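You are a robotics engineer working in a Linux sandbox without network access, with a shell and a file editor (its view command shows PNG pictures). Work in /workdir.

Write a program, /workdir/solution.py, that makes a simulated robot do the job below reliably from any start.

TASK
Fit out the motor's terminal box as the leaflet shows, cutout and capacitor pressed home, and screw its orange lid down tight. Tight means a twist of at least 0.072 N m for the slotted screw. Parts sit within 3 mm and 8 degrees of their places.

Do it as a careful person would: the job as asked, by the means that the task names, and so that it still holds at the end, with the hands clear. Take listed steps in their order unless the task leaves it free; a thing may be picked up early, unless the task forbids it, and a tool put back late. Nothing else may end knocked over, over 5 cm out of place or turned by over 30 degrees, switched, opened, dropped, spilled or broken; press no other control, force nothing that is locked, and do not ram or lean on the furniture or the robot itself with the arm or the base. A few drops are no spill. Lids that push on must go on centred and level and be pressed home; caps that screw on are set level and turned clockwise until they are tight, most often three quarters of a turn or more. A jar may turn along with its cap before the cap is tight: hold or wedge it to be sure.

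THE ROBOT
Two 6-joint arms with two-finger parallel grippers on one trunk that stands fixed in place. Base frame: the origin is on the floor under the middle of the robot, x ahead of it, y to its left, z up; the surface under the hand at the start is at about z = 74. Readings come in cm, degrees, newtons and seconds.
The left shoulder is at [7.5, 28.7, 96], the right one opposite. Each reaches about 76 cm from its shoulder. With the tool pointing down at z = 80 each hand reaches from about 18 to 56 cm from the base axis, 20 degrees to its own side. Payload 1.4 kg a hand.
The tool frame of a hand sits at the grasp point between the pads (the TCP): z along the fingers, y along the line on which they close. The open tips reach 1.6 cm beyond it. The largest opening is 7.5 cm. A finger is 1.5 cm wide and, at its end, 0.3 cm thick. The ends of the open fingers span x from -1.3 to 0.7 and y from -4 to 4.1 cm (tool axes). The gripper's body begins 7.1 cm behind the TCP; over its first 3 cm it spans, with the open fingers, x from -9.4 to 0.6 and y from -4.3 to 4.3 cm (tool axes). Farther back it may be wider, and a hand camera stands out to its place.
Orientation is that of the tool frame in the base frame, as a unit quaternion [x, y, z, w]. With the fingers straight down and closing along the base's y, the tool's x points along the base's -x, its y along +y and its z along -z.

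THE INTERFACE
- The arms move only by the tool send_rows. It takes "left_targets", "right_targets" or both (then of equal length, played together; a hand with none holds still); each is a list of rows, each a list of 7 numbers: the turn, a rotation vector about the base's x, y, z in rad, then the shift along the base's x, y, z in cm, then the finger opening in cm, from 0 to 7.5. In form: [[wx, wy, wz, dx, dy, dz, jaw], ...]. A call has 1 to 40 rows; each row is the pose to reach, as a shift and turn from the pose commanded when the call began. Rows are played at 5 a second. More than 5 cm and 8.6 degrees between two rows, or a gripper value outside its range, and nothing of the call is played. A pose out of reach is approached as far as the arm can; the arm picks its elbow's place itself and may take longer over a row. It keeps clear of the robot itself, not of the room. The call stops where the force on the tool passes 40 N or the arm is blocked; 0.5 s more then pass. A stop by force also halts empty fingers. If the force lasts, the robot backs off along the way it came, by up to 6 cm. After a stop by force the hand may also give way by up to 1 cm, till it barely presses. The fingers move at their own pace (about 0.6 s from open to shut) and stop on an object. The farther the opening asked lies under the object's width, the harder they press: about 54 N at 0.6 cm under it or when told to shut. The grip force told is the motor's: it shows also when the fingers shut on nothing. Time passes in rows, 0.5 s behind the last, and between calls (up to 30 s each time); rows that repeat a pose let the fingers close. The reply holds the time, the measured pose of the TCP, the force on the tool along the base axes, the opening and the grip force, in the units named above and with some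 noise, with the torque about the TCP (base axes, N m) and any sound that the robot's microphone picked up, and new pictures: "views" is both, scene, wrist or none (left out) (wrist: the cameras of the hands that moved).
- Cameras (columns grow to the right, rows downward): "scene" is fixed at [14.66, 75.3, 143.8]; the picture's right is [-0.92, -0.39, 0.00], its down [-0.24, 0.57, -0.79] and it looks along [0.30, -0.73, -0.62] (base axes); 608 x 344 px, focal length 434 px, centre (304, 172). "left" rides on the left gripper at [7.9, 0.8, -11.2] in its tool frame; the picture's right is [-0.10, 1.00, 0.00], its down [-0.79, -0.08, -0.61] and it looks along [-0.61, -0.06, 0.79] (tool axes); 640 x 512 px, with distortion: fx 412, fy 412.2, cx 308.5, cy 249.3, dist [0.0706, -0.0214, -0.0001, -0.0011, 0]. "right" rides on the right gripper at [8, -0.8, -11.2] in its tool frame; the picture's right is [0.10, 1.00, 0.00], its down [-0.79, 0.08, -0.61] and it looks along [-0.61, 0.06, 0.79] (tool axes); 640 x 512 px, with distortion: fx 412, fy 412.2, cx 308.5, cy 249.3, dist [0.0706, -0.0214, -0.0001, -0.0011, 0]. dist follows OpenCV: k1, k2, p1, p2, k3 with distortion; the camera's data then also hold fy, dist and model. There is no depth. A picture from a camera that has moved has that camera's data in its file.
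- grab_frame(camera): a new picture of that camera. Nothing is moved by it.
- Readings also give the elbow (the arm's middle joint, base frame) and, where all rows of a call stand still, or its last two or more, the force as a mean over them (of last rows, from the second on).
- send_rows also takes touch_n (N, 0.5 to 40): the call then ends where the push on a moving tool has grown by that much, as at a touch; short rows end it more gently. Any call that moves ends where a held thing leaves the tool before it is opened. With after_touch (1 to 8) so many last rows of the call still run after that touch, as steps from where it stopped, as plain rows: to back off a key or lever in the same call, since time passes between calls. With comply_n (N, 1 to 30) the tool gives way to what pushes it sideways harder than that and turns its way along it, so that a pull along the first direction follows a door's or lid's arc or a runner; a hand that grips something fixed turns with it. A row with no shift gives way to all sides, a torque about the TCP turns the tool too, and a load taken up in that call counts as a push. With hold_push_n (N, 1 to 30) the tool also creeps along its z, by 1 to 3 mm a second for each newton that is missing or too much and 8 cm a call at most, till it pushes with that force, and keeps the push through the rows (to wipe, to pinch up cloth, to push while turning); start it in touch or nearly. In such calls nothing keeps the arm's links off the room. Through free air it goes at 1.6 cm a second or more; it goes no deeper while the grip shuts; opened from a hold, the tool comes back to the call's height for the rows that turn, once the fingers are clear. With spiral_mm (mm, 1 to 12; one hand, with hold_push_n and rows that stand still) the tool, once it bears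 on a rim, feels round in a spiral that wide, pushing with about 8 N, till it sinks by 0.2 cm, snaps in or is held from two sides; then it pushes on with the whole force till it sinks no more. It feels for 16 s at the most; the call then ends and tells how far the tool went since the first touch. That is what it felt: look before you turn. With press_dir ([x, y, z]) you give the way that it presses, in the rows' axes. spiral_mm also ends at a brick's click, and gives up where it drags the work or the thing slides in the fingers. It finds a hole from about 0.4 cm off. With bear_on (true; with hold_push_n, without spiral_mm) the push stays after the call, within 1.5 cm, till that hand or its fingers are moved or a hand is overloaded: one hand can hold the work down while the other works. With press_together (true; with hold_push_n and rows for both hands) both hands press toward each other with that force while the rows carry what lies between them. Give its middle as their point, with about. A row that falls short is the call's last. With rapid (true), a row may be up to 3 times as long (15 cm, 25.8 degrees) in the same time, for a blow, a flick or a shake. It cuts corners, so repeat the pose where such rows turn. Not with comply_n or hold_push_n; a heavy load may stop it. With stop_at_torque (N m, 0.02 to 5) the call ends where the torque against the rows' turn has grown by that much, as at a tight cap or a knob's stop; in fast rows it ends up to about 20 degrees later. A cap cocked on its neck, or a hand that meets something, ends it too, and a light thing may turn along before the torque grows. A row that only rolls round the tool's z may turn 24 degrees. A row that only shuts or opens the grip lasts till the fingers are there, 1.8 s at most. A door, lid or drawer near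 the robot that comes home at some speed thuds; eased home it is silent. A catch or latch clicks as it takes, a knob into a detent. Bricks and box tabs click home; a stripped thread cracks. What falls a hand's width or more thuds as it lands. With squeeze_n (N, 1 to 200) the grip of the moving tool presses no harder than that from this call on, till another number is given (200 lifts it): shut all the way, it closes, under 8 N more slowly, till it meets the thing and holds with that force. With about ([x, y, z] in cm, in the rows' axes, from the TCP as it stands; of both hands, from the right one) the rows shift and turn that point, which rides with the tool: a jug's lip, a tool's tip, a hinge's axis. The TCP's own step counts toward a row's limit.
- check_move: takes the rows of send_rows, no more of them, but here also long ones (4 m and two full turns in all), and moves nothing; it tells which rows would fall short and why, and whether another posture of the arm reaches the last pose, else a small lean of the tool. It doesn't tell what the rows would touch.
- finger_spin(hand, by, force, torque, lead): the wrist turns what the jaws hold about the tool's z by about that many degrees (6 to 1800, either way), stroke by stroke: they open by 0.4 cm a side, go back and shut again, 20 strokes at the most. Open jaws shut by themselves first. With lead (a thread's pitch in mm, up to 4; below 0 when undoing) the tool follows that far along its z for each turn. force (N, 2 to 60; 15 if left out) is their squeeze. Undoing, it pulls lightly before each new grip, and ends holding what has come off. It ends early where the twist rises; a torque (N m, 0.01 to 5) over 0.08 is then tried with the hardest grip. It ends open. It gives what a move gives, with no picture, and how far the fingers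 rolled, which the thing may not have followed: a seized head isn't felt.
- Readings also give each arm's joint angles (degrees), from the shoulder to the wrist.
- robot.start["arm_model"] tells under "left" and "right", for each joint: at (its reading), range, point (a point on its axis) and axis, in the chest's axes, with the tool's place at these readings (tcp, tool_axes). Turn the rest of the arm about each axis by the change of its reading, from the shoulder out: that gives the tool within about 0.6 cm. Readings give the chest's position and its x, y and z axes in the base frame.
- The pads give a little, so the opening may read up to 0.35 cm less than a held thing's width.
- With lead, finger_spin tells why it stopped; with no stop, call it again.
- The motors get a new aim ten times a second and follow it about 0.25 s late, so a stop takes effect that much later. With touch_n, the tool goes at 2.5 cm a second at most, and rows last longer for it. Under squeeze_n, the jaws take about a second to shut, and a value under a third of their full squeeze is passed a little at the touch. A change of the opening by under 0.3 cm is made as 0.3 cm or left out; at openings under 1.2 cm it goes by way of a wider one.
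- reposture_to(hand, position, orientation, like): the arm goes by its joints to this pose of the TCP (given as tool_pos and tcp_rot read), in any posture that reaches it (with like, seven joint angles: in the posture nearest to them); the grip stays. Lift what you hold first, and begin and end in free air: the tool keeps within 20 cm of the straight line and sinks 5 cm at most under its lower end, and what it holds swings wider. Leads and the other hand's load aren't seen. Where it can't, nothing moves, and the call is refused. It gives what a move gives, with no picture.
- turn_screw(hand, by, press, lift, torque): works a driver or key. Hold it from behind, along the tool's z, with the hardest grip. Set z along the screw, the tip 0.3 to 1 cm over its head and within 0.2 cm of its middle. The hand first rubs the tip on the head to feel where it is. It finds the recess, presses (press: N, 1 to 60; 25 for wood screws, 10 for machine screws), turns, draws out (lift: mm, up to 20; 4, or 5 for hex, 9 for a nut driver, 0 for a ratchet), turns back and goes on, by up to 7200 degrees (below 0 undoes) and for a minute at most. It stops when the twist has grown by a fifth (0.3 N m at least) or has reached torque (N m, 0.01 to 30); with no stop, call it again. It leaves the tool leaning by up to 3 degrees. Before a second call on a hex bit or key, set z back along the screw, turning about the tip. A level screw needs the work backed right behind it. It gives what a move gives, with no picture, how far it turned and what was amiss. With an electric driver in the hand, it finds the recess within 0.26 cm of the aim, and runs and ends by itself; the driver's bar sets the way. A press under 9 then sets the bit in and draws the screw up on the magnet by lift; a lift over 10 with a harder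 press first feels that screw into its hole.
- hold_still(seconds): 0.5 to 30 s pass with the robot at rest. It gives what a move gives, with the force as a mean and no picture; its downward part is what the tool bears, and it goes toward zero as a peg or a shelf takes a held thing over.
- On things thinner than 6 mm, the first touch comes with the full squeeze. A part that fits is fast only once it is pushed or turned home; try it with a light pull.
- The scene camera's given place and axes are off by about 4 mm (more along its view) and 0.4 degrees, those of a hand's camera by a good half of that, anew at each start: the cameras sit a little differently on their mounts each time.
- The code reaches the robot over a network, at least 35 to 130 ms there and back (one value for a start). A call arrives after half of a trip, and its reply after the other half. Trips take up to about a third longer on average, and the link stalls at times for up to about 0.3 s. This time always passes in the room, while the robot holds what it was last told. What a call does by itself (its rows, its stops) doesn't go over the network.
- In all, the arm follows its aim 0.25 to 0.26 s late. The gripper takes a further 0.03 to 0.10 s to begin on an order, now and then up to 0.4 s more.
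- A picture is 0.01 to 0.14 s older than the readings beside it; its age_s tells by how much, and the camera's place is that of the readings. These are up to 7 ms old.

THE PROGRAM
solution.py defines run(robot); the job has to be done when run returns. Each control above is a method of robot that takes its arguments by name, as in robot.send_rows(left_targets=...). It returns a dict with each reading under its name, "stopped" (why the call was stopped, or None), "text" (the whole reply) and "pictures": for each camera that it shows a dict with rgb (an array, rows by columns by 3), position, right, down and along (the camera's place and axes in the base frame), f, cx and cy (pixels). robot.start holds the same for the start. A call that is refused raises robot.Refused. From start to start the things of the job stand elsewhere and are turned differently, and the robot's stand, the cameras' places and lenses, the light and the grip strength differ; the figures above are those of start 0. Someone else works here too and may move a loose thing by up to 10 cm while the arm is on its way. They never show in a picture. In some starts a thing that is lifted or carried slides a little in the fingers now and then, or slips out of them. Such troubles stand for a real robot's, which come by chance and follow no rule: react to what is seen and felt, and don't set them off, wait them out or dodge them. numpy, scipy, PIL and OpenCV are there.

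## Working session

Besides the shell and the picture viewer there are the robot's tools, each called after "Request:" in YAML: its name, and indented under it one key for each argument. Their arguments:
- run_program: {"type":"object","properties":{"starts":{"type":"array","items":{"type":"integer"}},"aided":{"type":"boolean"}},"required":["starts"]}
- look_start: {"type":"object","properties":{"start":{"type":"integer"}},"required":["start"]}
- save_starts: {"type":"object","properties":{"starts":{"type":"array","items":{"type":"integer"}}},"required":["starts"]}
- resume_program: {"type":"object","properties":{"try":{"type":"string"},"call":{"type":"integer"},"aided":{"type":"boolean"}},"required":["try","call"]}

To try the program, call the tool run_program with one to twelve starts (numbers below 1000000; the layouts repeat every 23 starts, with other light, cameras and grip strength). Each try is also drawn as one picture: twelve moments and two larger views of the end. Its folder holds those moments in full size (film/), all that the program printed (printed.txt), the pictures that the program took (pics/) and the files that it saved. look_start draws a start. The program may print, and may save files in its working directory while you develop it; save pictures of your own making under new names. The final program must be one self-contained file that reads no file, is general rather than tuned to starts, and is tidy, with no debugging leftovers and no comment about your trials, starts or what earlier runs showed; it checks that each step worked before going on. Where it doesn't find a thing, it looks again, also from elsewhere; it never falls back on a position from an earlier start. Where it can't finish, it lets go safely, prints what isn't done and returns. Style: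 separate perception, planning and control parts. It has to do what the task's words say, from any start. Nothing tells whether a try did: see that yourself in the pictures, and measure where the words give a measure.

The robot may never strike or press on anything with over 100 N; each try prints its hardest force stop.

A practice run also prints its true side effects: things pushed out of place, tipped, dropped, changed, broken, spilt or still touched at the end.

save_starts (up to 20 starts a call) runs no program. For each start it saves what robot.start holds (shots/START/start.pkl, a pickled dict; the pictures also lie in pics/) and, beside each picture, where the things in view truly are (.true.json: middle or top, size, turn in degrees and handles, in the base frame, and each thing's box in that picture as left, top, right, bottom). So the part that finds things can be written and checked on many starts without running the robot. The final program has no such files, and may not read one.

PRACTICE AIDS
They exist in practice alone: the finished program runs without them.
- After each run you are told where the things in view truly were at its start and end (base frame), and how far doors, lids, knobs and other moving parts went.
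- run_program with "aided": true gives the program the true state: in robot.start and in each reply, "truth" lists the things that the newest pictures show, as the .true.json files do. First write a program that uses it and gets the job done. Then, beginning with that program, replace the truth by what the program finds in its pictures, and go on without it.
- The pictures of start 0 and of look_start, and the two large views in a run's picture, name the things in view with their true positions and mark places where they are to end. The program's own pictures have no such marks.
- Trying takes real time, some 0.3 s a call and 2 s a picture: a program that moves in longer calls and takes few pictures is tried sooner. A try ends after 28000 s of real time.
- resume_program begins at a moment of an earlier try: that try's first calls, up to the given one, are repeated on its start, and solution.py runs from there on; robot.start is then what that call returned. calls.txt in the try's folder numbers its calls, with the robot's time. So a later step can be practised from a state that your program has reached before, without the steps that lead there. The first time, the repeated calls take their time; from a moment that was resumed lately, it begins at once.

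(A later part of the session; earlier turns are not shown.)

```bash
cd /workdir && wc -l src/*.py && cat src/70_fitting.py
```

```text
   192 src/10_geometry.py
   198 src/20_shapes.py
   110 src/25_parts.py
   228 src/30_vision.py
   122 src/35_finding.py
   441 src/37_bench.py
   703 src/40_planning.py
   184 src/50_control.py
   273 src/60_job.py
   532 src/70_fitting.py
   205 src/80_steps.py
  3188 total


class Load:
    """A part in a hand: its grip is its pose in the tool's frame."""

    def __init__(self, hand, part, grip, width):
        self.hand, self.part, self.grip, self.width = hand, part, grip, width

    def felt(self):
        return -0.36 < self.hand.opening - self.width < 0.25

    def like(self, grip):
        return angle_between(self.grip, grip) < 5 and np.linalg.norm((self.grip - grip)[:3, 3]) < 0.3

    def easiest(self, stations, space, nearer=0.0):
        """The station at which the part is best let go as it is held now, with the fingers allowed nearer to things."""
        eased = [Station(s.pose, s.spare, s.rise, s.touch - nearer, s.steepest) for s in stations]
        return easiest_stop(eased, space, self.grip, self.width)

    def check(self, view, screens=(), least=2.0):
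        """Makes sure that the part is still held; returns whether it has moved by more than least pixels."""
        fit = fit_held(view, self.part, self.grip, screens)
        if not self.felt() or fit.share < 0.45:
            raise Trouble(f"the {self.part.name} is not in the fingers as it should be")
        before = view.tool @ self.grip
        ends = np.array([self.part.low, self.part.high])
        moved = np.abs(view.project(ends, fit.pose) - view.project(ends, before)).max() > least
        if moved:
            self.grip = inverse(view.tool) @ fit.pose
        return moved


class Site:
    """The box, or the lid once it is on, as one arm's camera last saw it, with the parts that are in it."""

    def __init__(self, cell, hand):
        self.cell, self.hand, self.pose = cell, hand, cell.box
        self.shape = LID.shape if any(part is LID for part, _ in cell.placed) else BOX
        self.parts = [(part.shape, seat) for part, seat in cell.placed if self.shape is BOX or part is SCREW]

    def screens(self):
        return [(shape, self.pose @ seat) for shape, seat in self.parts + [(self.shape, np.eye(4))]]

    def sight(self, held=()):
        """Takes a picture and fits the site's pose to it; held lists shapes and their grips."""
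        return self.fit_to(self.hand.look(), held)

    def fit_to(self, view, held=(), wide=False):
        screens = self.screens()[:-1] + [(shape, view.tool @ grip) for shape, grip in held]
        known, tilt = self.pose, 0.7
        if self.shape is not BOX:
            known, tilt = frame(rz(heading(known[:3, 0])), known[:3, 3]), 0.5
            self.shape = closed_box(self.cell.lid_slip, *walls_in_view(view, known))
        self.fit = track_box(view, self.shape, known, belief((tilt, tilt, 0.7), 0.5), screens, wide)
        if self.fit.share < 0.45 or self.fit.count < 25:
            self.cell.astray = True
            raise Trouble("the box does not look as expected")
        self.pose = self.fit.pose
        if self.fit.share > 0.8 and self.fit.count > 90:
            self.cell.follow_box(self.pose)
        return view


class Approach:
    """A held part on its way to a seat. Offsets are those of its lowest point, in the site's axes."""

    flicker, spread = 2.0, 1.0

    def __init__(self, load, site, station, space, rng):
        self.load, self.hand, self.site, self.station, self.space, self.rng = load, load.hand, site, station, space, rng
        self.seating, self.doubt, self.first_grip = SEATINGS[load.part], None, load.grip
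        self.seat = shift(z=-self.seating.release) @ inverse(site.pose) @ station.pose

    def tool(self, offset):
        return self.site.pose @ shift(*offset) @ self.seat @ inverse(self.load.grip)

    def offset(self):
        foot = [self.load.part.low * Z]
        return (apply(inverse(self.site.pose) @ self.hand.pose @ self.load.grip, foot) - apply(self.seat, foot))[0]

    def sight(self):
        view = self.site.sight([(self.load.part.shape, self.load.grip)])
        if self.load.check(view, self.site.screens(), self.flicker if self.doubt else 2.0) or self.doubt is None:
            sight = unit((view.tool @ self.load.grip - view.pose)[:3, 3]) @ self.site.pose[:3, :3]
            self.doubt = Doubt(sight, self.spread, self.rng)
            if not (self.load.like(self.first_grip) or self.load.easiest([self.station], self.space, 0.3)):
                raise Trouble(f"the {self.load.part.name} has slid too far in the fingers")

    def first_aim(self):
        return np.zeros(3)

    def is_inside(self, aim):
        return (self.offset() - aim)[2] < self.seating.inside

    def work_in(self, command, height):
        """Pushes straight down on a part that is only part of the way in, and rocks it a little."""
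        if height < self.seating.inside:
            return
        for newtons in (3, 6):
            here = self.offset()
            for sway in (0.25 * X, -0.25 * X, 0.25 * Y, -0.25 * Y, 0 * Z):
                self.hand.bear(self.tool(here + sway - 0.3 * Z), (self.site.pose @ self.seat)[:3, 3], newtons, 1)
            if self.offset()[2] < self.seating.inside - 0.25:
                break
        self.sight()

    def find_way_in(self, tries=30):
        """Touches down lightly till the part sinks past the height at which a miss is stopped, correcting the
        command each time by a share of the miss that the camera saw. Returns the command for the seat."""
        seating, entry, doubt = self.seating, max(self.seating.ledges), None
        self.hand.reach(self.tool((0, 0, entry + 0.7)), 0.3)
        self.sight()
        for count in range(tries):
            if doubt is not self.doubt:
                aim = self.first_aim()
                doubt, command, since = self.doubt, self.tool(aim), count
            command[2, 3] = self.tool(aim)[2, 3]
            self.hand.dip(command, *((entry + 0.7, seating.trial) if count > since else (entry + 1, entry + 0.5)))
            self.sight()
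            if (self.offset() - aim)[2] < entry - 0.2 and np.linalg.norm(self.offset()[:2]) < 0.5:
                self.work_in(command, (self.offset() - aim)[2])
            last, miss, inside = aim, self.offset() - aim, self.is_inside(aim)
            aside = np.linalg.norm(miss[:2])
            if inside and aside < 0.5 and abs(miss[1]) < seating.slack * (1 + count / 10):
                return command
            if not inside and count > since and doubt is self.doubt:
                self.doubt.stopped_at(self.offset(), seating.ledges)
                aim, miss = self.doubt.aim(self.rng), miss * min(1.0, 0.5 / aside)
            command[:3, 3] += self.site.pose[:3, :3] @ (aim - last - max(0.4, 1 / (1 + 0.4 * (count - since))) * miss)
        raise Trouble(f"the {self.load.part.name} does not go in")

    def lower(self, command):
        """Lowers the part that has found its way in, and pushes on it."""
        if self.seating.push:
            heights = np.arange(self.seating.trial, -0.1, -0.3)
            self.hand.follow([self.hand.arm.solve(shift(z=z) @ command) for z in (*heights, -0.1)])
        for newtons in np.arange(3, self.seating.push + 1, 3):
            if not self.hand.snapped:
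                self.hand.bear(shift(z=-0.1) @ command, (self.site.pose @ self.seat)[:3, 3], newtons)
        self.hand.ease()

    def go_in(self):
        self.sight()
        self.lower(self.find_way_in())


class HeldTooDeep(Trouble):
    """A screw does not stand out far enough from the fingertips."""


class Threading(Approach):
    """A screw on its way through the lid into the box. The pictures don't tell its height well, so that is felt,
    and it is let go only when it stands in the thread."""

    flicker, spread, groundings = 4.0, 1.7, 0

    def first_aim(self):
        """Touches the lid beside the hole."""
        beside = 0.4 * np.sign(self.seat[:3, 3]) * (1, 1, 0)
        command = self.tool(beside)
        self.hand.dip(command, SHANK_LENGTH + 1, SHANK_LENGTH + 0.5)
        self.sight()
        command[:2, 3] -= self.site.pose[:2, :2] @ (self.offset() - beside)[:2]
        self.hand.dip(command, SHANK_LENGTH + 0.7, self.seating.trial - 0.1)
        self.sight()
        self.doubt.stopped_at(self.offset(), self.seating.ledges)
        return self.doubt.aim(self.rng)

    def is_inside(self, aim):
        """Whether the screw is surely past the box's rim, or likely so with the fingertips down on the lid."""
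        chance = self.doubt.chance_below(self.offset()[2], min(self.seating.ledges) - 0.08)
        grounded = lowest_point(inverse(self.site.pose) @ self.hand.pose, self.hand.opening) < LID_PLATE + 0.1
        self.groundings += grounded and chance <= 0.4
        if self.groundings > 2:
            raise HeldTooDeep("the fingertips meet the lid before the screw is in")
        return chance > (0.4 if grounded else 0.9)

    def work_in(self, command, height):
        self.hand.follow([self.hand.arm.solve(shift(z=z) @ command) for z in (0.4, 0.2, 0.0, 0.0)])
        self.sight()


class Covering(Approach):
    """The lid on its way onto the box. It hides the box, which is therefore sighted from beside it."""

    def lookouts(self):
        """Offsets at which the box is in sight: on both sides of it where the arm can get there."""
        offsets = np.array([(x, 0, self.seating.above) for x in (-5.5, 5.5, -4, 4)])
        tools = np.array([self.tool(offset) for offset in offsets])
        cost = sum(self.space.work_cost(shift(z=z) @ tools, self.load.width) for z in (0, 1))
        if not np.isfinite(cost).any():
            raise Trouble("the box cannot be seen past the lid")
        return offsets[np.isfinite(cost)][:2]

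    def aim_from(self, lookouts):
        poses = []
        for offset in lookouts:
            self.hand.reach(self.tool(offset + Z))
            self.hand.dip(self.tool(offset), 1, 0)
            self.sight()
            poses.append(self.site.pose)
        self.site.pose = poses[0] @ from_twist(twist(inverse(poses[0]) @ poses[-1]) / 2)
        self.hand.reach(self.tool(self.seating.above * Z))

    def hover(self):
        """The command that brings the lid right over the box, as it lies in the fingers after that."""
        for _ in range(4):
            command = self.hand.land(self.tool(0 * Z), 1.7, 0.9)
            if not self.load.check(self.hand.look()):
                return command
        raise Trouble("the lid keeps sliding in the fingers")

    def set_on(self, command):
        """Lowers the lid till its lips are between the walls, and a little to one side if they land on these.
        Returns whether that worked."""
        asides, aim = itertools.cycle((0.1, -0.1, 0.2, -0.2, 0.0)), 0.0
        for count in range(11):
            self.hand.dip(command, 1.5, self.seating.trial)
            x, y, z = self.offset()
            inside = z < self.seating.inside + 0.006 * count
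            if inside and abs(y) < self.seating.slack * (1 + count / 3):
                return True
            if not inside and count % 2 and self.load.check(self.hand.look(), least=4.0):
                break
            aim, gain = x if inside else next(asides) if abs(x - aim) < 0.06 else aim, max(0.7 - 0.1 * count, 0.4)
            command = shift(*self.site.pose[:3, :3] @ (0.7 * (aim - x), -gain * y, 0)) @ command
        self.hand.reach(shift(z=self.seating.above) @ self.hand.pose, 0.3)
        return False

    def go_in(self):
        for _ in range(3):
            self.load.check(self.hand.look())
            self.aim_from(self.lookouts())
            if self.set_on(self.hover()):
                return
        raise Trouble("the lid does not go onto the box")


class Driver:
    """Turns one screw home with the fingertips, stroke by stroke."""

    def __init__(self, site, tools):
        self.site, self.hand, self.tools = site, site.hand, tools
        self.commands, self.sure, self.press = None, 0, STROKE_PRESS

    def miss(self):
        """How far the fingertips are from where a stroke begins."""
        return (apply(self.hand.pose, [TIP_Z * Z]) - apply(self.site.pose @ self.tools[0], [TIP_Z * Z]))[0]

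    def take_hold(self):
        """Comes down around the head and shuts the fingers on it; the camera checks the first landings."""
        hand = self.hand
        for count in range(8):
            hand.dip(self.commands[0], STROKE_LIFT, -self.press)
            if self.sure < 2 or np.linalg.norm(self.miss()[:2]) > 0.15:
                self.site.sight()
                miss = self.miss()
                self.commands[:, :2, 3] -= (0.8 if count == self.sure == 0 else 0.5) * miss[:2]
                self.commands[:, 2, 3] = (self.site.pose @ self.tools)[:, 2, 3]
                self.sure = self.sure + 1 if np.linalg.norm(miss[:2]) < 0.12 else 0
                if np.linalg.norm(miss[:2]) > 0.2:
                    continue
                if miss[2] > 0.25 and self.press < 0.6:
                    self.press += 0.1
            hand.set_jaw(0)
            if 0.6 < hand.opening < 1.1:
                return
            self.sure = 0
            self.let_go(0)
        raise Trouble("a screw's head cannot be gripped")

    def let_go(self, step):
        """Opens the fingers at a step of the stroke. Shut ones rise first, lest they wedge between head and hood."""
        if self.hand.opening < 0.6:
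            self.hand.follow([self.hand.arm.solve(shift(z=STROKE_LIFT) @ self.commands[step])] * 3)
        self.hand.set_jaw(STROKE_OPENING)

    def stroke(self):
        """One turn and the way back; returns the degrees turned and whether the twist ended the turn."""
        hand, tight = self.hand, False
        self.take_hold()
        postures = hand.arm.solve(shift(z=-self.press) @ self.commands)
        try:
            hand.follow([*postures[1:], postures[-1]], stop_at_torque=TIGHT_TORQUE)
        except Stopped as stop:
            tight, self.sure = "torque" in str(stop), min(self.sure, 1)
        reached = int(np.argmin(np.linalg.norm(postures - hand.posture, axis=1)))
        turned, held = 5.0 * reached, hand.opening > 0.6
        self.let_go(reached)
        hand.follow(hand.arm.solve(shift(z=STROKE_LIFT) @ self.commands[[reached, *range(reached, -1, -1)]]))
        return turned * held, tight and held and turned < 45

    def tighten(self, degrees):
        """Strokes till the twist has stopped two of them in a row; False if these degrees don't lead to that."""
        self.site.sight()
        self.commands, stops = self.site.pose @ self.tools, 0
        while degrees > 0 and stops < 2:
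            turned, tight = self.stroke()
            degrees, stops = degrees - max(turned, 30), stops + 1 if tight else 0
        return stops == 2


class Fitter(Workcell):
    """Takes the parts from the bench and puts them into their places."""

    def __init__(self, robot):
        super().__init__(robot)
        self.aimed, self.depths, self.manner = None, collections.defaultdict(float), None

    def grip_deeper(self, by):
        """Changes how far the fingertips go past a screw's head when they come as they did last time."""
        self.depths[self.manner] = np.clip(self.depths[self.manner] + by, -0.3, 0.3)

    def touch_down(self, hand, thing, move):
        """Sets the open fingertips on the bench, which tells how far away that is, and then around a thing: the
        nearer to their lowest corner, the less they have to keep clear of the place that it goes to. If they land
        on something beside it, they are opened less."""
        lean = (thing.pose @ move.tool)[2, 0]
        self.manner = hand.name, lean > 0
        grasp = move.tool @ shift(x=lean * (0.25 * (lean > 0) + 0.42 * (not move.final) + 2 * self.depths[self.manner]))
        command = thing.pose @ grasp
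        for count in range(7):
            hand.dip(command, 1.5, -0.5 if count else -0.7)
            thing.pose = pose = find_at_fingertips(hand.look(), thing)
            miss = (pose @ grasp - hand.pose)[:2, 3]
            if lowest_point(hand.pose, hand.opening) > PERCHED and hand.jaw > move.width + 1.0:
                hand.set_jaw(hand.jaw - 0.35)
            elif np.hypot(*miss @ rz(heading(hand.pose[:3, 1]))[:2, :2] * (0.45, 1)) < 0.1 + 0.025 * count:
                return
            command = frame((pose @ grasp)[:3, :3], (*(command[:2, 3] + miss / (1 + 0.3 * count)), (pose @ grasp)[2, 3]))
        raise Trouble(f"the fingers do not get around the {thing.part.name}")

    def pick(self, thing, move):
        hand, part = self.hands[move.hand], thing.part
        self.travel(hand, hand.arm.solve(shift(z=BENCH_RISE) @ thing.pose @ move.tool), move.opening)
        pose = find_again(mask_out(hand.look(), self.touching(thing)), thing)
        if pose is None:
            if thing.on_box():
                self.lose(thing)
            raise Trouble(f"the {part.name} is no longer where it was")
        thing.pose = pose
        if part is SCREW:
            self.touch_down(hand, thing, move)
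        else:
            hand.settle(shift(z=0.8) @ pose @ move.tool, (0.1, 0.1, 0.3), 3)
            hand.reach(pose @ move.tool, 0.3)
        self.load = self.pinch_askew(hand, thing, move) if move.askew else self.grip_squarely(hand, thing, move)
        by_an_edge = part is SCREW and hand.opening < 0.735 and self.depths[self.manner] < 0.2
        if by_an_edge or not self.load.felt():
            if part is SCREW:
                self.grip_deeper(0.12)
            self.let_go(BENCH_RISE, BENCH_SPARE)
            raise Trouble(f"the fingers did not close on the {part.name} as they should")
        self.loose = [t for t in self.loose if t is not thing and (t.part is not part or part is SCREW)]
        hand.reach(shift(z=BENCH_RISE) @ hand.pose)
        hand.rest()
        if not move.askew:
            self.load.check(hand.look(), least=0.0)

    def grip_squarely(self, hand, thing, move):
        grip = move.grip.copy()
        grip[[0, 2], 3] = (inverse(hand.pose) @ thing.pose)[[0, 2], 3]
        hand.set_jaw(0)
        return Load(hand, thing.part, grip, move.width)

    def pinch_askew(self, hand, thing, move):
        """Shuts the jaws while the tool sinks, so that the lower finger stays down."""
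        posture = hand.arm.solve(shift(z=-move.sink - 0.3 * (thing.part is not LID)) @ hand.pose)
        hand.jaw = (hand.jaw + move.width) / 2
        hand.send([hand.command + posture - hand.posture], 0.2)
        hand.set_jaw(0)
        return Load(hand, thing.part, move.grip, max(hand.opening, 0.7))

    def rake(self, thing, move):
        """Sets the shut fingertips down behind a part, or on its far edge, and draws it along the bench."""
        hand = self.hands[move.hand]
        self.travel(hand, hand.arm.solve(shift(z=RAKE_RISE) @ thing.pose @ move.tool), 0)
        seen = find_again(hand.look(), thing)
        start = (thing.pose if seen is None else frame(thing.pose[:3, :3], seen[:3, 3])) @ move.tool
        hand.settle(shift(z=0.7) @ start, (0.1, 0.1, 0.3), 3)
        hand.reach(shift(z=-0.5) @ start, 0.3)
        thing.pose = shift(*move.stroke - 0.7 * unit(move.stroke)) @ thing.pose
        hand.reach(shift(*move.stroke - 0.5 * Z) @ start, 0.15)
        hand.reach(shift(*move.stroke + RAKE_RISE * Z) @ start, 0.3)
        hand.rest()

    def let_go(self, rise, spare):
        hand, width = self.load.hand, max(self.load.width, self.load.hand.opening)
        hand.set_jaw(width + spare)
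        self.load = None
        hand.reach(shift(z=rise) @ hand.pose, 0.3)
        hand.rest()

    def free_stop(self):
        """The station on the bench at which the held part is set down most easily."""
        load, space = self.load, self.space(self.load.hand)
        stops = bench_stops(load.part, {0} | set().union(*load.part.detours), space, self.clutter, self.box)
        tight = [Station(stop.pose, 0.5, stop.rise, -0.3) for stop in stops]
        for options in (stops, tight, [any_way_up(stop, load.part, load.grip, load.width) for stop in stops]):
            stop = load.easiest(options, space)
            if stop:
                return stop
        raise Missing(f"there is no room to set the {load.part.name} down")

    def put_down(self, station=None):
        """Sets the held part down on the bench: at this station if the part lies well in the fingers for that."""
        load, hand = self.load, self.load.hand
        for _ in range(3):
            station, grip = station or self.free_stop(), load.grip
            self.travel(hand, hand.arm.solve(shift(z=station.rise) @ station.pose @ inverse(grip)))
            if hand.opening < EMPTY:
                raise Trouble(f"the {load.part.name} has slipped out of the fingers")
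            load.width = load.width if load.felt() else hand.opening
            with contextlib.suppress(Trouble):
                load.check(hand.look())
            if load.like(grip) or load.easiest([station], self.space(hand), 0.4):
                break
            station = None
        else:
            raise Trouble(f"the {load.part.name} keeps sliding in the fingers")
        hand.reach(shift(z=-0.7) @ station.pose @ inverse(load.grip), 0.15)
        hand.ease()
        rest = int(np.argmax([rest[2, :3] @ station.pose[2, :3] for rest in load.part.rests]))
        self.loose.append(Thing(load.part, rest, hand.pose @ load.grip))
        self.aimed = None
        self.let_go(station.rise, station.spare)

    def insert(self, station):
        """Sets the held part into its seat and lets go. The site and the seat that it aims at are kept."""
        hand, kind = self.load.hand, {LID: Covering, SCREW: Threading}.get(self.load.part, Approach)
        approach = kind(self.load, Site(self, hand), station, self.space(hand), self.rng)
        self.travel(hand, hand.arm.solve(approach.tool(approach.seating.above * Z)))
        self.aimed = approach.site, approach.seat
        for either in self.hands.values():
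            either.snapped = False
        try:
            approach.go_in()
        except HeldTooDeep:
            self.grip_deeper(-0.15)
            raise
        self.let_go(station.rise, station.spare)

    def poise(self, place, newtons, opening, yaws):
        """Brings the fingertips over a place in the box's frame. Returns the hand, the tool's pose with them at
        the place, and where that is."""
        plan = plan_press([self.space(hand) for hand in self.usable], self.box @ shift(*place), newtons, opening, yaws)
        if plan is None:
            raise Missing("the fingertips cannot get to it")
        hand, tool = self.hands[plan[0]], inverse(self.box) @ plan[1]
        site = Site(self, hand)
        self.travel(hand, hand.arm.solve(shift(z=3) @ self.box @ tool), opening)
        site.sight()
        hand.settle(shift(z=0.9) @ site.pose @ tool, (0.08, 0.08, 0.2), 3)
        return hand, site.pose @ tool, apply(site.pose, [place])[0]

    def centre_capacitor(self, seat):
        """Slides the capacitor along its clips by shutting the fingers lightly on its two ends."""
        hand, tool, _ = self.poise(seat[:3, 3] + 0.7 * Z, 0, FULL_OPENING, (0, 180))
        hand.settle(tool, (0.15, 0.06, 0.15), 3)
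        hand.set_jaw(2 * CAPACITOR.high[1] - 0.2, 5)
        hand.set_jaw(FULL_OPENING)
        hand.reach(shift(z=3) @ tool, 0.3)

    def press_home(self, part, seat):
        """Presses on a part's top with the fingertips, harder and harder till it is heard to snap."""
        opening, sunk = (1.4, 0.25) if part is CAPACITOR else (0.0, 0.0)
        yaws = [yaw for yaw in range(0, 360, 10) if not opening or abs(wrap(yaw - 90, 180)) <= 30]
        hand, tool, top = self.poise(seat[:3, 3] + (part.high - sunk) * Z, HARDEST_PRESS, opening, yaws)
        hand.reach(shift(z=-0.25) @ tool, 0.15)
        with contextlib.suppress(Stopped):
            hand.press(shift(z=-0.25) @ tool, top)
        hand.follow([hand.arm.solve(tool)], 0.5)
        hand.reach(shift(z=3) @ tool, 0.3)

    def goals(self, part, seats):
        """The stations at which a part is let go over these seats."""
        seating, (spare, touch) = SEATINGS[part], {LID: (1.2, 0.1), SCREW: (0.7, 0.0)}.get(part, (0.5, 0.1))
        rise, steepest = seating.above - seating.release, 45 if part is SCREW else 90
        return [Station(self.box @ shift(z=seating.release) @ seat, spare, rise, touch, steepest) for seat in seats]

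    def plan(self, thing, goals):
        """The first move that brings a loose part towards one of the goals, or None."""
        part, spaces = thing.part, [self.space(hand, thing) for hand in self.usable]
        if part is SCREW and thing.rest:
            return plan_topple(thing, spaces, self.clutter, self.rng)
        stops = functools.partial(bench_stops, part, part.detours[thing.rest], spaces[0], self.clutter, self.box)
        moves = plan_moves(part, on_bench(part, thing.pose), goals, stops, spaces)
        move = moves[0] if moves else plan_fetch(thing, stops(), spaces, self.rng)
        return move if move and not move.doubtful() else plan_rake(thing, spaces, self.clutter, self.rng) or move

    def next_move(self, thing, goals):
        """Plans a move. Where there is no sure one, more looks clear the map, and then its margins are cut."""
        views, move = [], None
        for count, self.clutter.slack in enumerate((0.0, 0.0, 0.7, 1.5)):
            if count:
                views.append(self.look_at(thing.pose[:3, 3], 25, views))
                self.study(views[-1:])
            move = self.plan(thing, goals) or move
            if move and not move.doubtful():
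                break
        if move is None:
            raise Missing(f"the {thing.part.name} lies where it cannot be gripped")
        return move

    def target(self, move, goals):
        """The station that a move can end at, given how the part truly lies in the fingers; or None."""
        if self.load.like(move.grip):
            return move.target
        stations, nearer = (goals, 0.12) if move.final else ([move.target], 0.4)
        return self.load.easiest(stations, self.space(self.load.hand), nearer)

    def recover(self):
        """After trouble: lifts the hand clear and, if it still holds a part, sets that down on the bench."""
        for hand in self.out:
            with contextlib.suppress(Stopped):
                if not self.load and hand.jaw < hand.opening - 0.3:
                    hand.set_jaw(hand.opening + 0.8)
                if hand.opening < hand.jaw - 0.5 and hand.opening < 1.5:
                    hand.set_jaw(0)
                hand.lead = np.zeros(6)
                hand.reach(shift(z=np.clip(RIM_Z + 5 - hand.pose[2, 3], 0, 3)) @ hand.pose, 0.3)
                hand.rest()
        if self.load and self.load.hand.opening >= EMPTY:
            self.put_down()
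        elif self.load:
            self.lost.append(self.load.hand.pose[:3, 3])
            self.load = None
        views = []
        while self.astray and len(views) < 3:
            views.append(self.look_at(self.box[:3, 3], 26, views, steepest=35))
            with contextlib.suppress(Trouble):
                Site(self, self.hands[views[-1].hand]).fit_to(views[-1], wide=True)
```

```bash
cd /workdir && cat src/80_steps.py
```

```text
class Job(Fitter):
    """The leaflet's steps, each tried till it is seen to have worked."""

    def __init__(self, robot):
        super().__init__(robot)
        self.holes = [frame(pos=hole + LID_PLATE * Z) for hole in HOLES]

    def persist(self, step, tries=10):
        """Does a step, and starts it over after any trouble that may be mended."""
        for attempt in range(tries):
            try:
                if attempt:
                    self.recover()
                return step()
            except Trouble as trouble:
                if isinstance(trouble, Missing) or attempt == tries - 1:
                    raise
                print(f"Trying again: {trouble}.")
            finally:
                if self.clutter:
                    self.clutter.slack = 0.0

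    def look_over(self):
        self.persist(self.survey, 3)
        self.map_bench(list(PARTS) + [SCREW] * (len(self.holes) - 1))

    def bring(self, part, seats):
        """Fetches a part, if need be by way of other places on the bench, and sets it into one of the seats."""
        goals = self.goals(part, seats)
        for _ in range(6):
            thing = self.locate(part)
            move = self.next_move(thing, goals)
            if move.stroke is not None:
                self.rake(thing, move)
                continue
            self.pick(thing, move)
            station = self.target(move, goals)
            if station and move.final:
                self.insert(station)
                return
            self.put_down(station)
        raise Trouble(f"the {part.name} does not get any nearer to its place")

    def sightings_of(self, place, distance, count=3, near=None, **wishes):
        """Pictures of a place in the box's frame from several sides, each with the site fitted to it. If a hand
        is near a site, its picture comes first."""
        views = []
        if near:
            with contextlib.suppress(Trouble):
                yield near.sight(), near
        for _ in range(count):
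            views.append(self.look_at(apply(self.box, [place])[0], distance, views, **wishes))
            site = Site(self, self.hands[views[-1].hand])
            with contextlib.suppress(Trouble):
                yield site.fit_to(views[-1]), site

    def seated(self, part, site, seat):
        """How far a part is from its seat, or None if it isn't there. Pictures that show it near its seat have to
        outnumber those that show it well away."""
        votes, tolerance = 0, {CAPACITOR: (0.3, 0.8, 0.45), SCREW: (0.45, 0.45, 0.6)}.get(part, (0.3, 0.3, 0.45))
        for view, site in self.sightings_of(seat[:3, 3], 18, 4, site):
            pose = find_seated(view, part, site.pose @ seat, site.screens())
            if pose is not None:
                offset = (inverse(site.pose) @ pose - seat)[:3, 3]
                miss = np.linalg.norm(offset / tolerance)
                votes += int(miss < 1) - int(miss > 1.5)
                if votes > 0:
                    return offset
        return None

    def install(self, part, seats):
        """Sets a part into one of the seats, unless it has dropped into one in a try that went wrong. Returns
        the seat and how far the part is from it."""
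        for fresh in (False, True):
            if fresh:
                self.bring(part, seats)
            if self.aimed:
                site, seat = self.aimed[0], self.aimed[1] @ shift(z=SCREW_STANDS * (part is SCREW))
                offset = self.seated(part, site if fresh else None, seat)
                self.aimed = None
                if offset is not None:
                    self.placed.append((part, seat))
                    return seat, offset
        self.lost.append(self.box[:3, 3])
        raise Trouble(f"the {part.name} is not in its place")

    def fit(self, part):
        seat, offset = self.persist(functools.partial(self.install, part, part.seats))
        off_centre = itertools.chain([abs(offset[1]) > 0.15], itertools.repeat(True))

        def home():
            return not SEATINGS[part].snaps or any(hand.snapped for hand in self.hands.values())

        def press():
            if not home() and part is CAPACITOR and next(off_centre):
                self.centre_capacitor(seat)
            if not home():
                self.press_home(part, seat)
            if not home():
                raise Trouble(f"the {part.name} has not snapped home")

        self.persist(press, 4)

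    def lid_offset(self):
        """The lid's pose in the box's frame, seen from the side; None if no picture shows it on the box."""
        views = []
        for _ in range(4):
            views.append(self.look_at(self.box[:3, 3] - Z, 22, views, self.box[:3, 0], 72, apply(self.box, WALLS.points)))
            offset = lid_on_box(views[-1], self.box)
            if offset is not None:
                return offset
        return None

    def cover(self):
        """Puts the lid on, and lifts and sets it again till its holes are over the box's."""
        aim = np.eye(4)
        for count in range(6):
            self.bring(LID, [aim @ seat for seat in LID.seats])
            self.aimed = None
            self.placed.append((LID, np.eye(4)))
            offset = self.lid_offset()
            if offset is not None and abs(offset[1, 3]) < LID_PLAY + 0.02 * count and offset[2, 3] < LID_LIP / 2:
                self.lid_slip = offset[1, 3]
                self.holes = [shift(y=-self.lid_slip) @ hole for hole in self.holes]
                return
            self.placed.pop()
            self.loose.append(Thing(LID, 0, self.box))
            self.loose[-1].pose = self.box @ (np.eye(4) if offset is None else offset)
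            aim = aim if offset is None or abs(offset[1, 3]) > 0.25 else shift(y=-0.7 * offset[1, 3]) @ aim
        raise Trouble("the lid does not sit squarely on the box")

    def screw_in(self, hole):
        """The entry of the screw that stands in a hole, among the placed parts; or None."""
        return next((p for p in self.placed if p[0] is SCREW and np.allclose(hole[:2, 3], p[1][:2, 3])), None)

    def start_screw(self):
        free = [hole for hole in self.holes if not self.screw_in(hole)]
        self.install(SCREW, [hole @ turn for hole in free for turn in SCREW.seats])

    def screw_height(self, hole):
        """How high a screw's head stands over the lid, seen from the side; None if no picture shows it."""
        for view, site in self.sightings_of(hole[:3, 3], 15, along=self.box[:3, 1], steepest=65):
            height = head_height(view, site.pose @ hole, site.screens())
            if height is not None:
                return height
        return None

    def tighten(self, hole):
        screw = self.screw_in(hole)
        if screw is None:
            raise Missing("there is no screw in this hole")
        others = [entry for entry in self.placed if entry is not screw]
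        self.placed = others
        try:
            plan = plan_strokes([self.space(hand) for hand in self.usable], (self.box @ hole)[:3, 3])
            if plan is None:
                raise Missing("the screw cannot be reached for turning")
            hand = self.hands[plan[0]]
            self.travel(hand, hand.arm.solve(shift(z=STROKE_LIFT + 1) @ plan[1][0]), STROKE_OPENING)
            tight = Driver(Site(self, hand), inverse(self.box) @ plan[1]).tighten(1.4 * SCREW_TURN)
            hand.reach(shift(z=1.5) @ hand.pose)
            height = self.screw_height(hole)
        finally:
            self.placed = others + [screw]
        if not tight or height is None or height > SCREW_SEATED + 0.15:
            raise Trouble("a screw is not yet tight on the lid")
        self.placed = others + [(SCREW, hole @ shift(z=SCREW_SEATED))]

    def steps(self):
        """Each step's name, the step, and whether the later ones depend on it."""
        yield "look over the bench", self.look_over, True
        for part in FITTINGS:
            yield f"fit the {part.name}", functools.partial(self.fit, part), True
        yield "put the lid on", functools.partial(self.persist, self.cover), True
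        for number in range(len(self.holes)):
            yield f"set screw {number + 1}", functools.partial(self.persist, self.start_screw), False
        for number in (0, 3, 1, 2):
            turn = functools.partial(self.tighten, self.holes[number])
            yield f"tighten the screw in hole {number + 1}", functools.partial(self.persist, turn, 4), False

    def withdraw(self):
        """Sets down what a hand still holds and takes both arms away from the work."""
        for step in (self.recover, *(functools.partial(self.park, hand) for hand in self.hands.values())):
            try:
                self.persist(step, 3)
            except Exception as trouble:
                print(f"While withdrawing: {trouble}.")


def run(robot):
    job, undone, blocked = Job(robot), [], False
    for name, step, needed in job.steps():
        try:
            if not blocked:
                step()
                continue
        except Exception as trouble:
            print(f"Could not {name}: {trouble}.")
            job.withdraw()
            blocked = needed or job.load is not None
        undone.append(name)
    job.withdraw()
    print("Not done: " + "; ".join(undone) + "." if undone else "The box is fitted out and its lid is screwed down.")
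```

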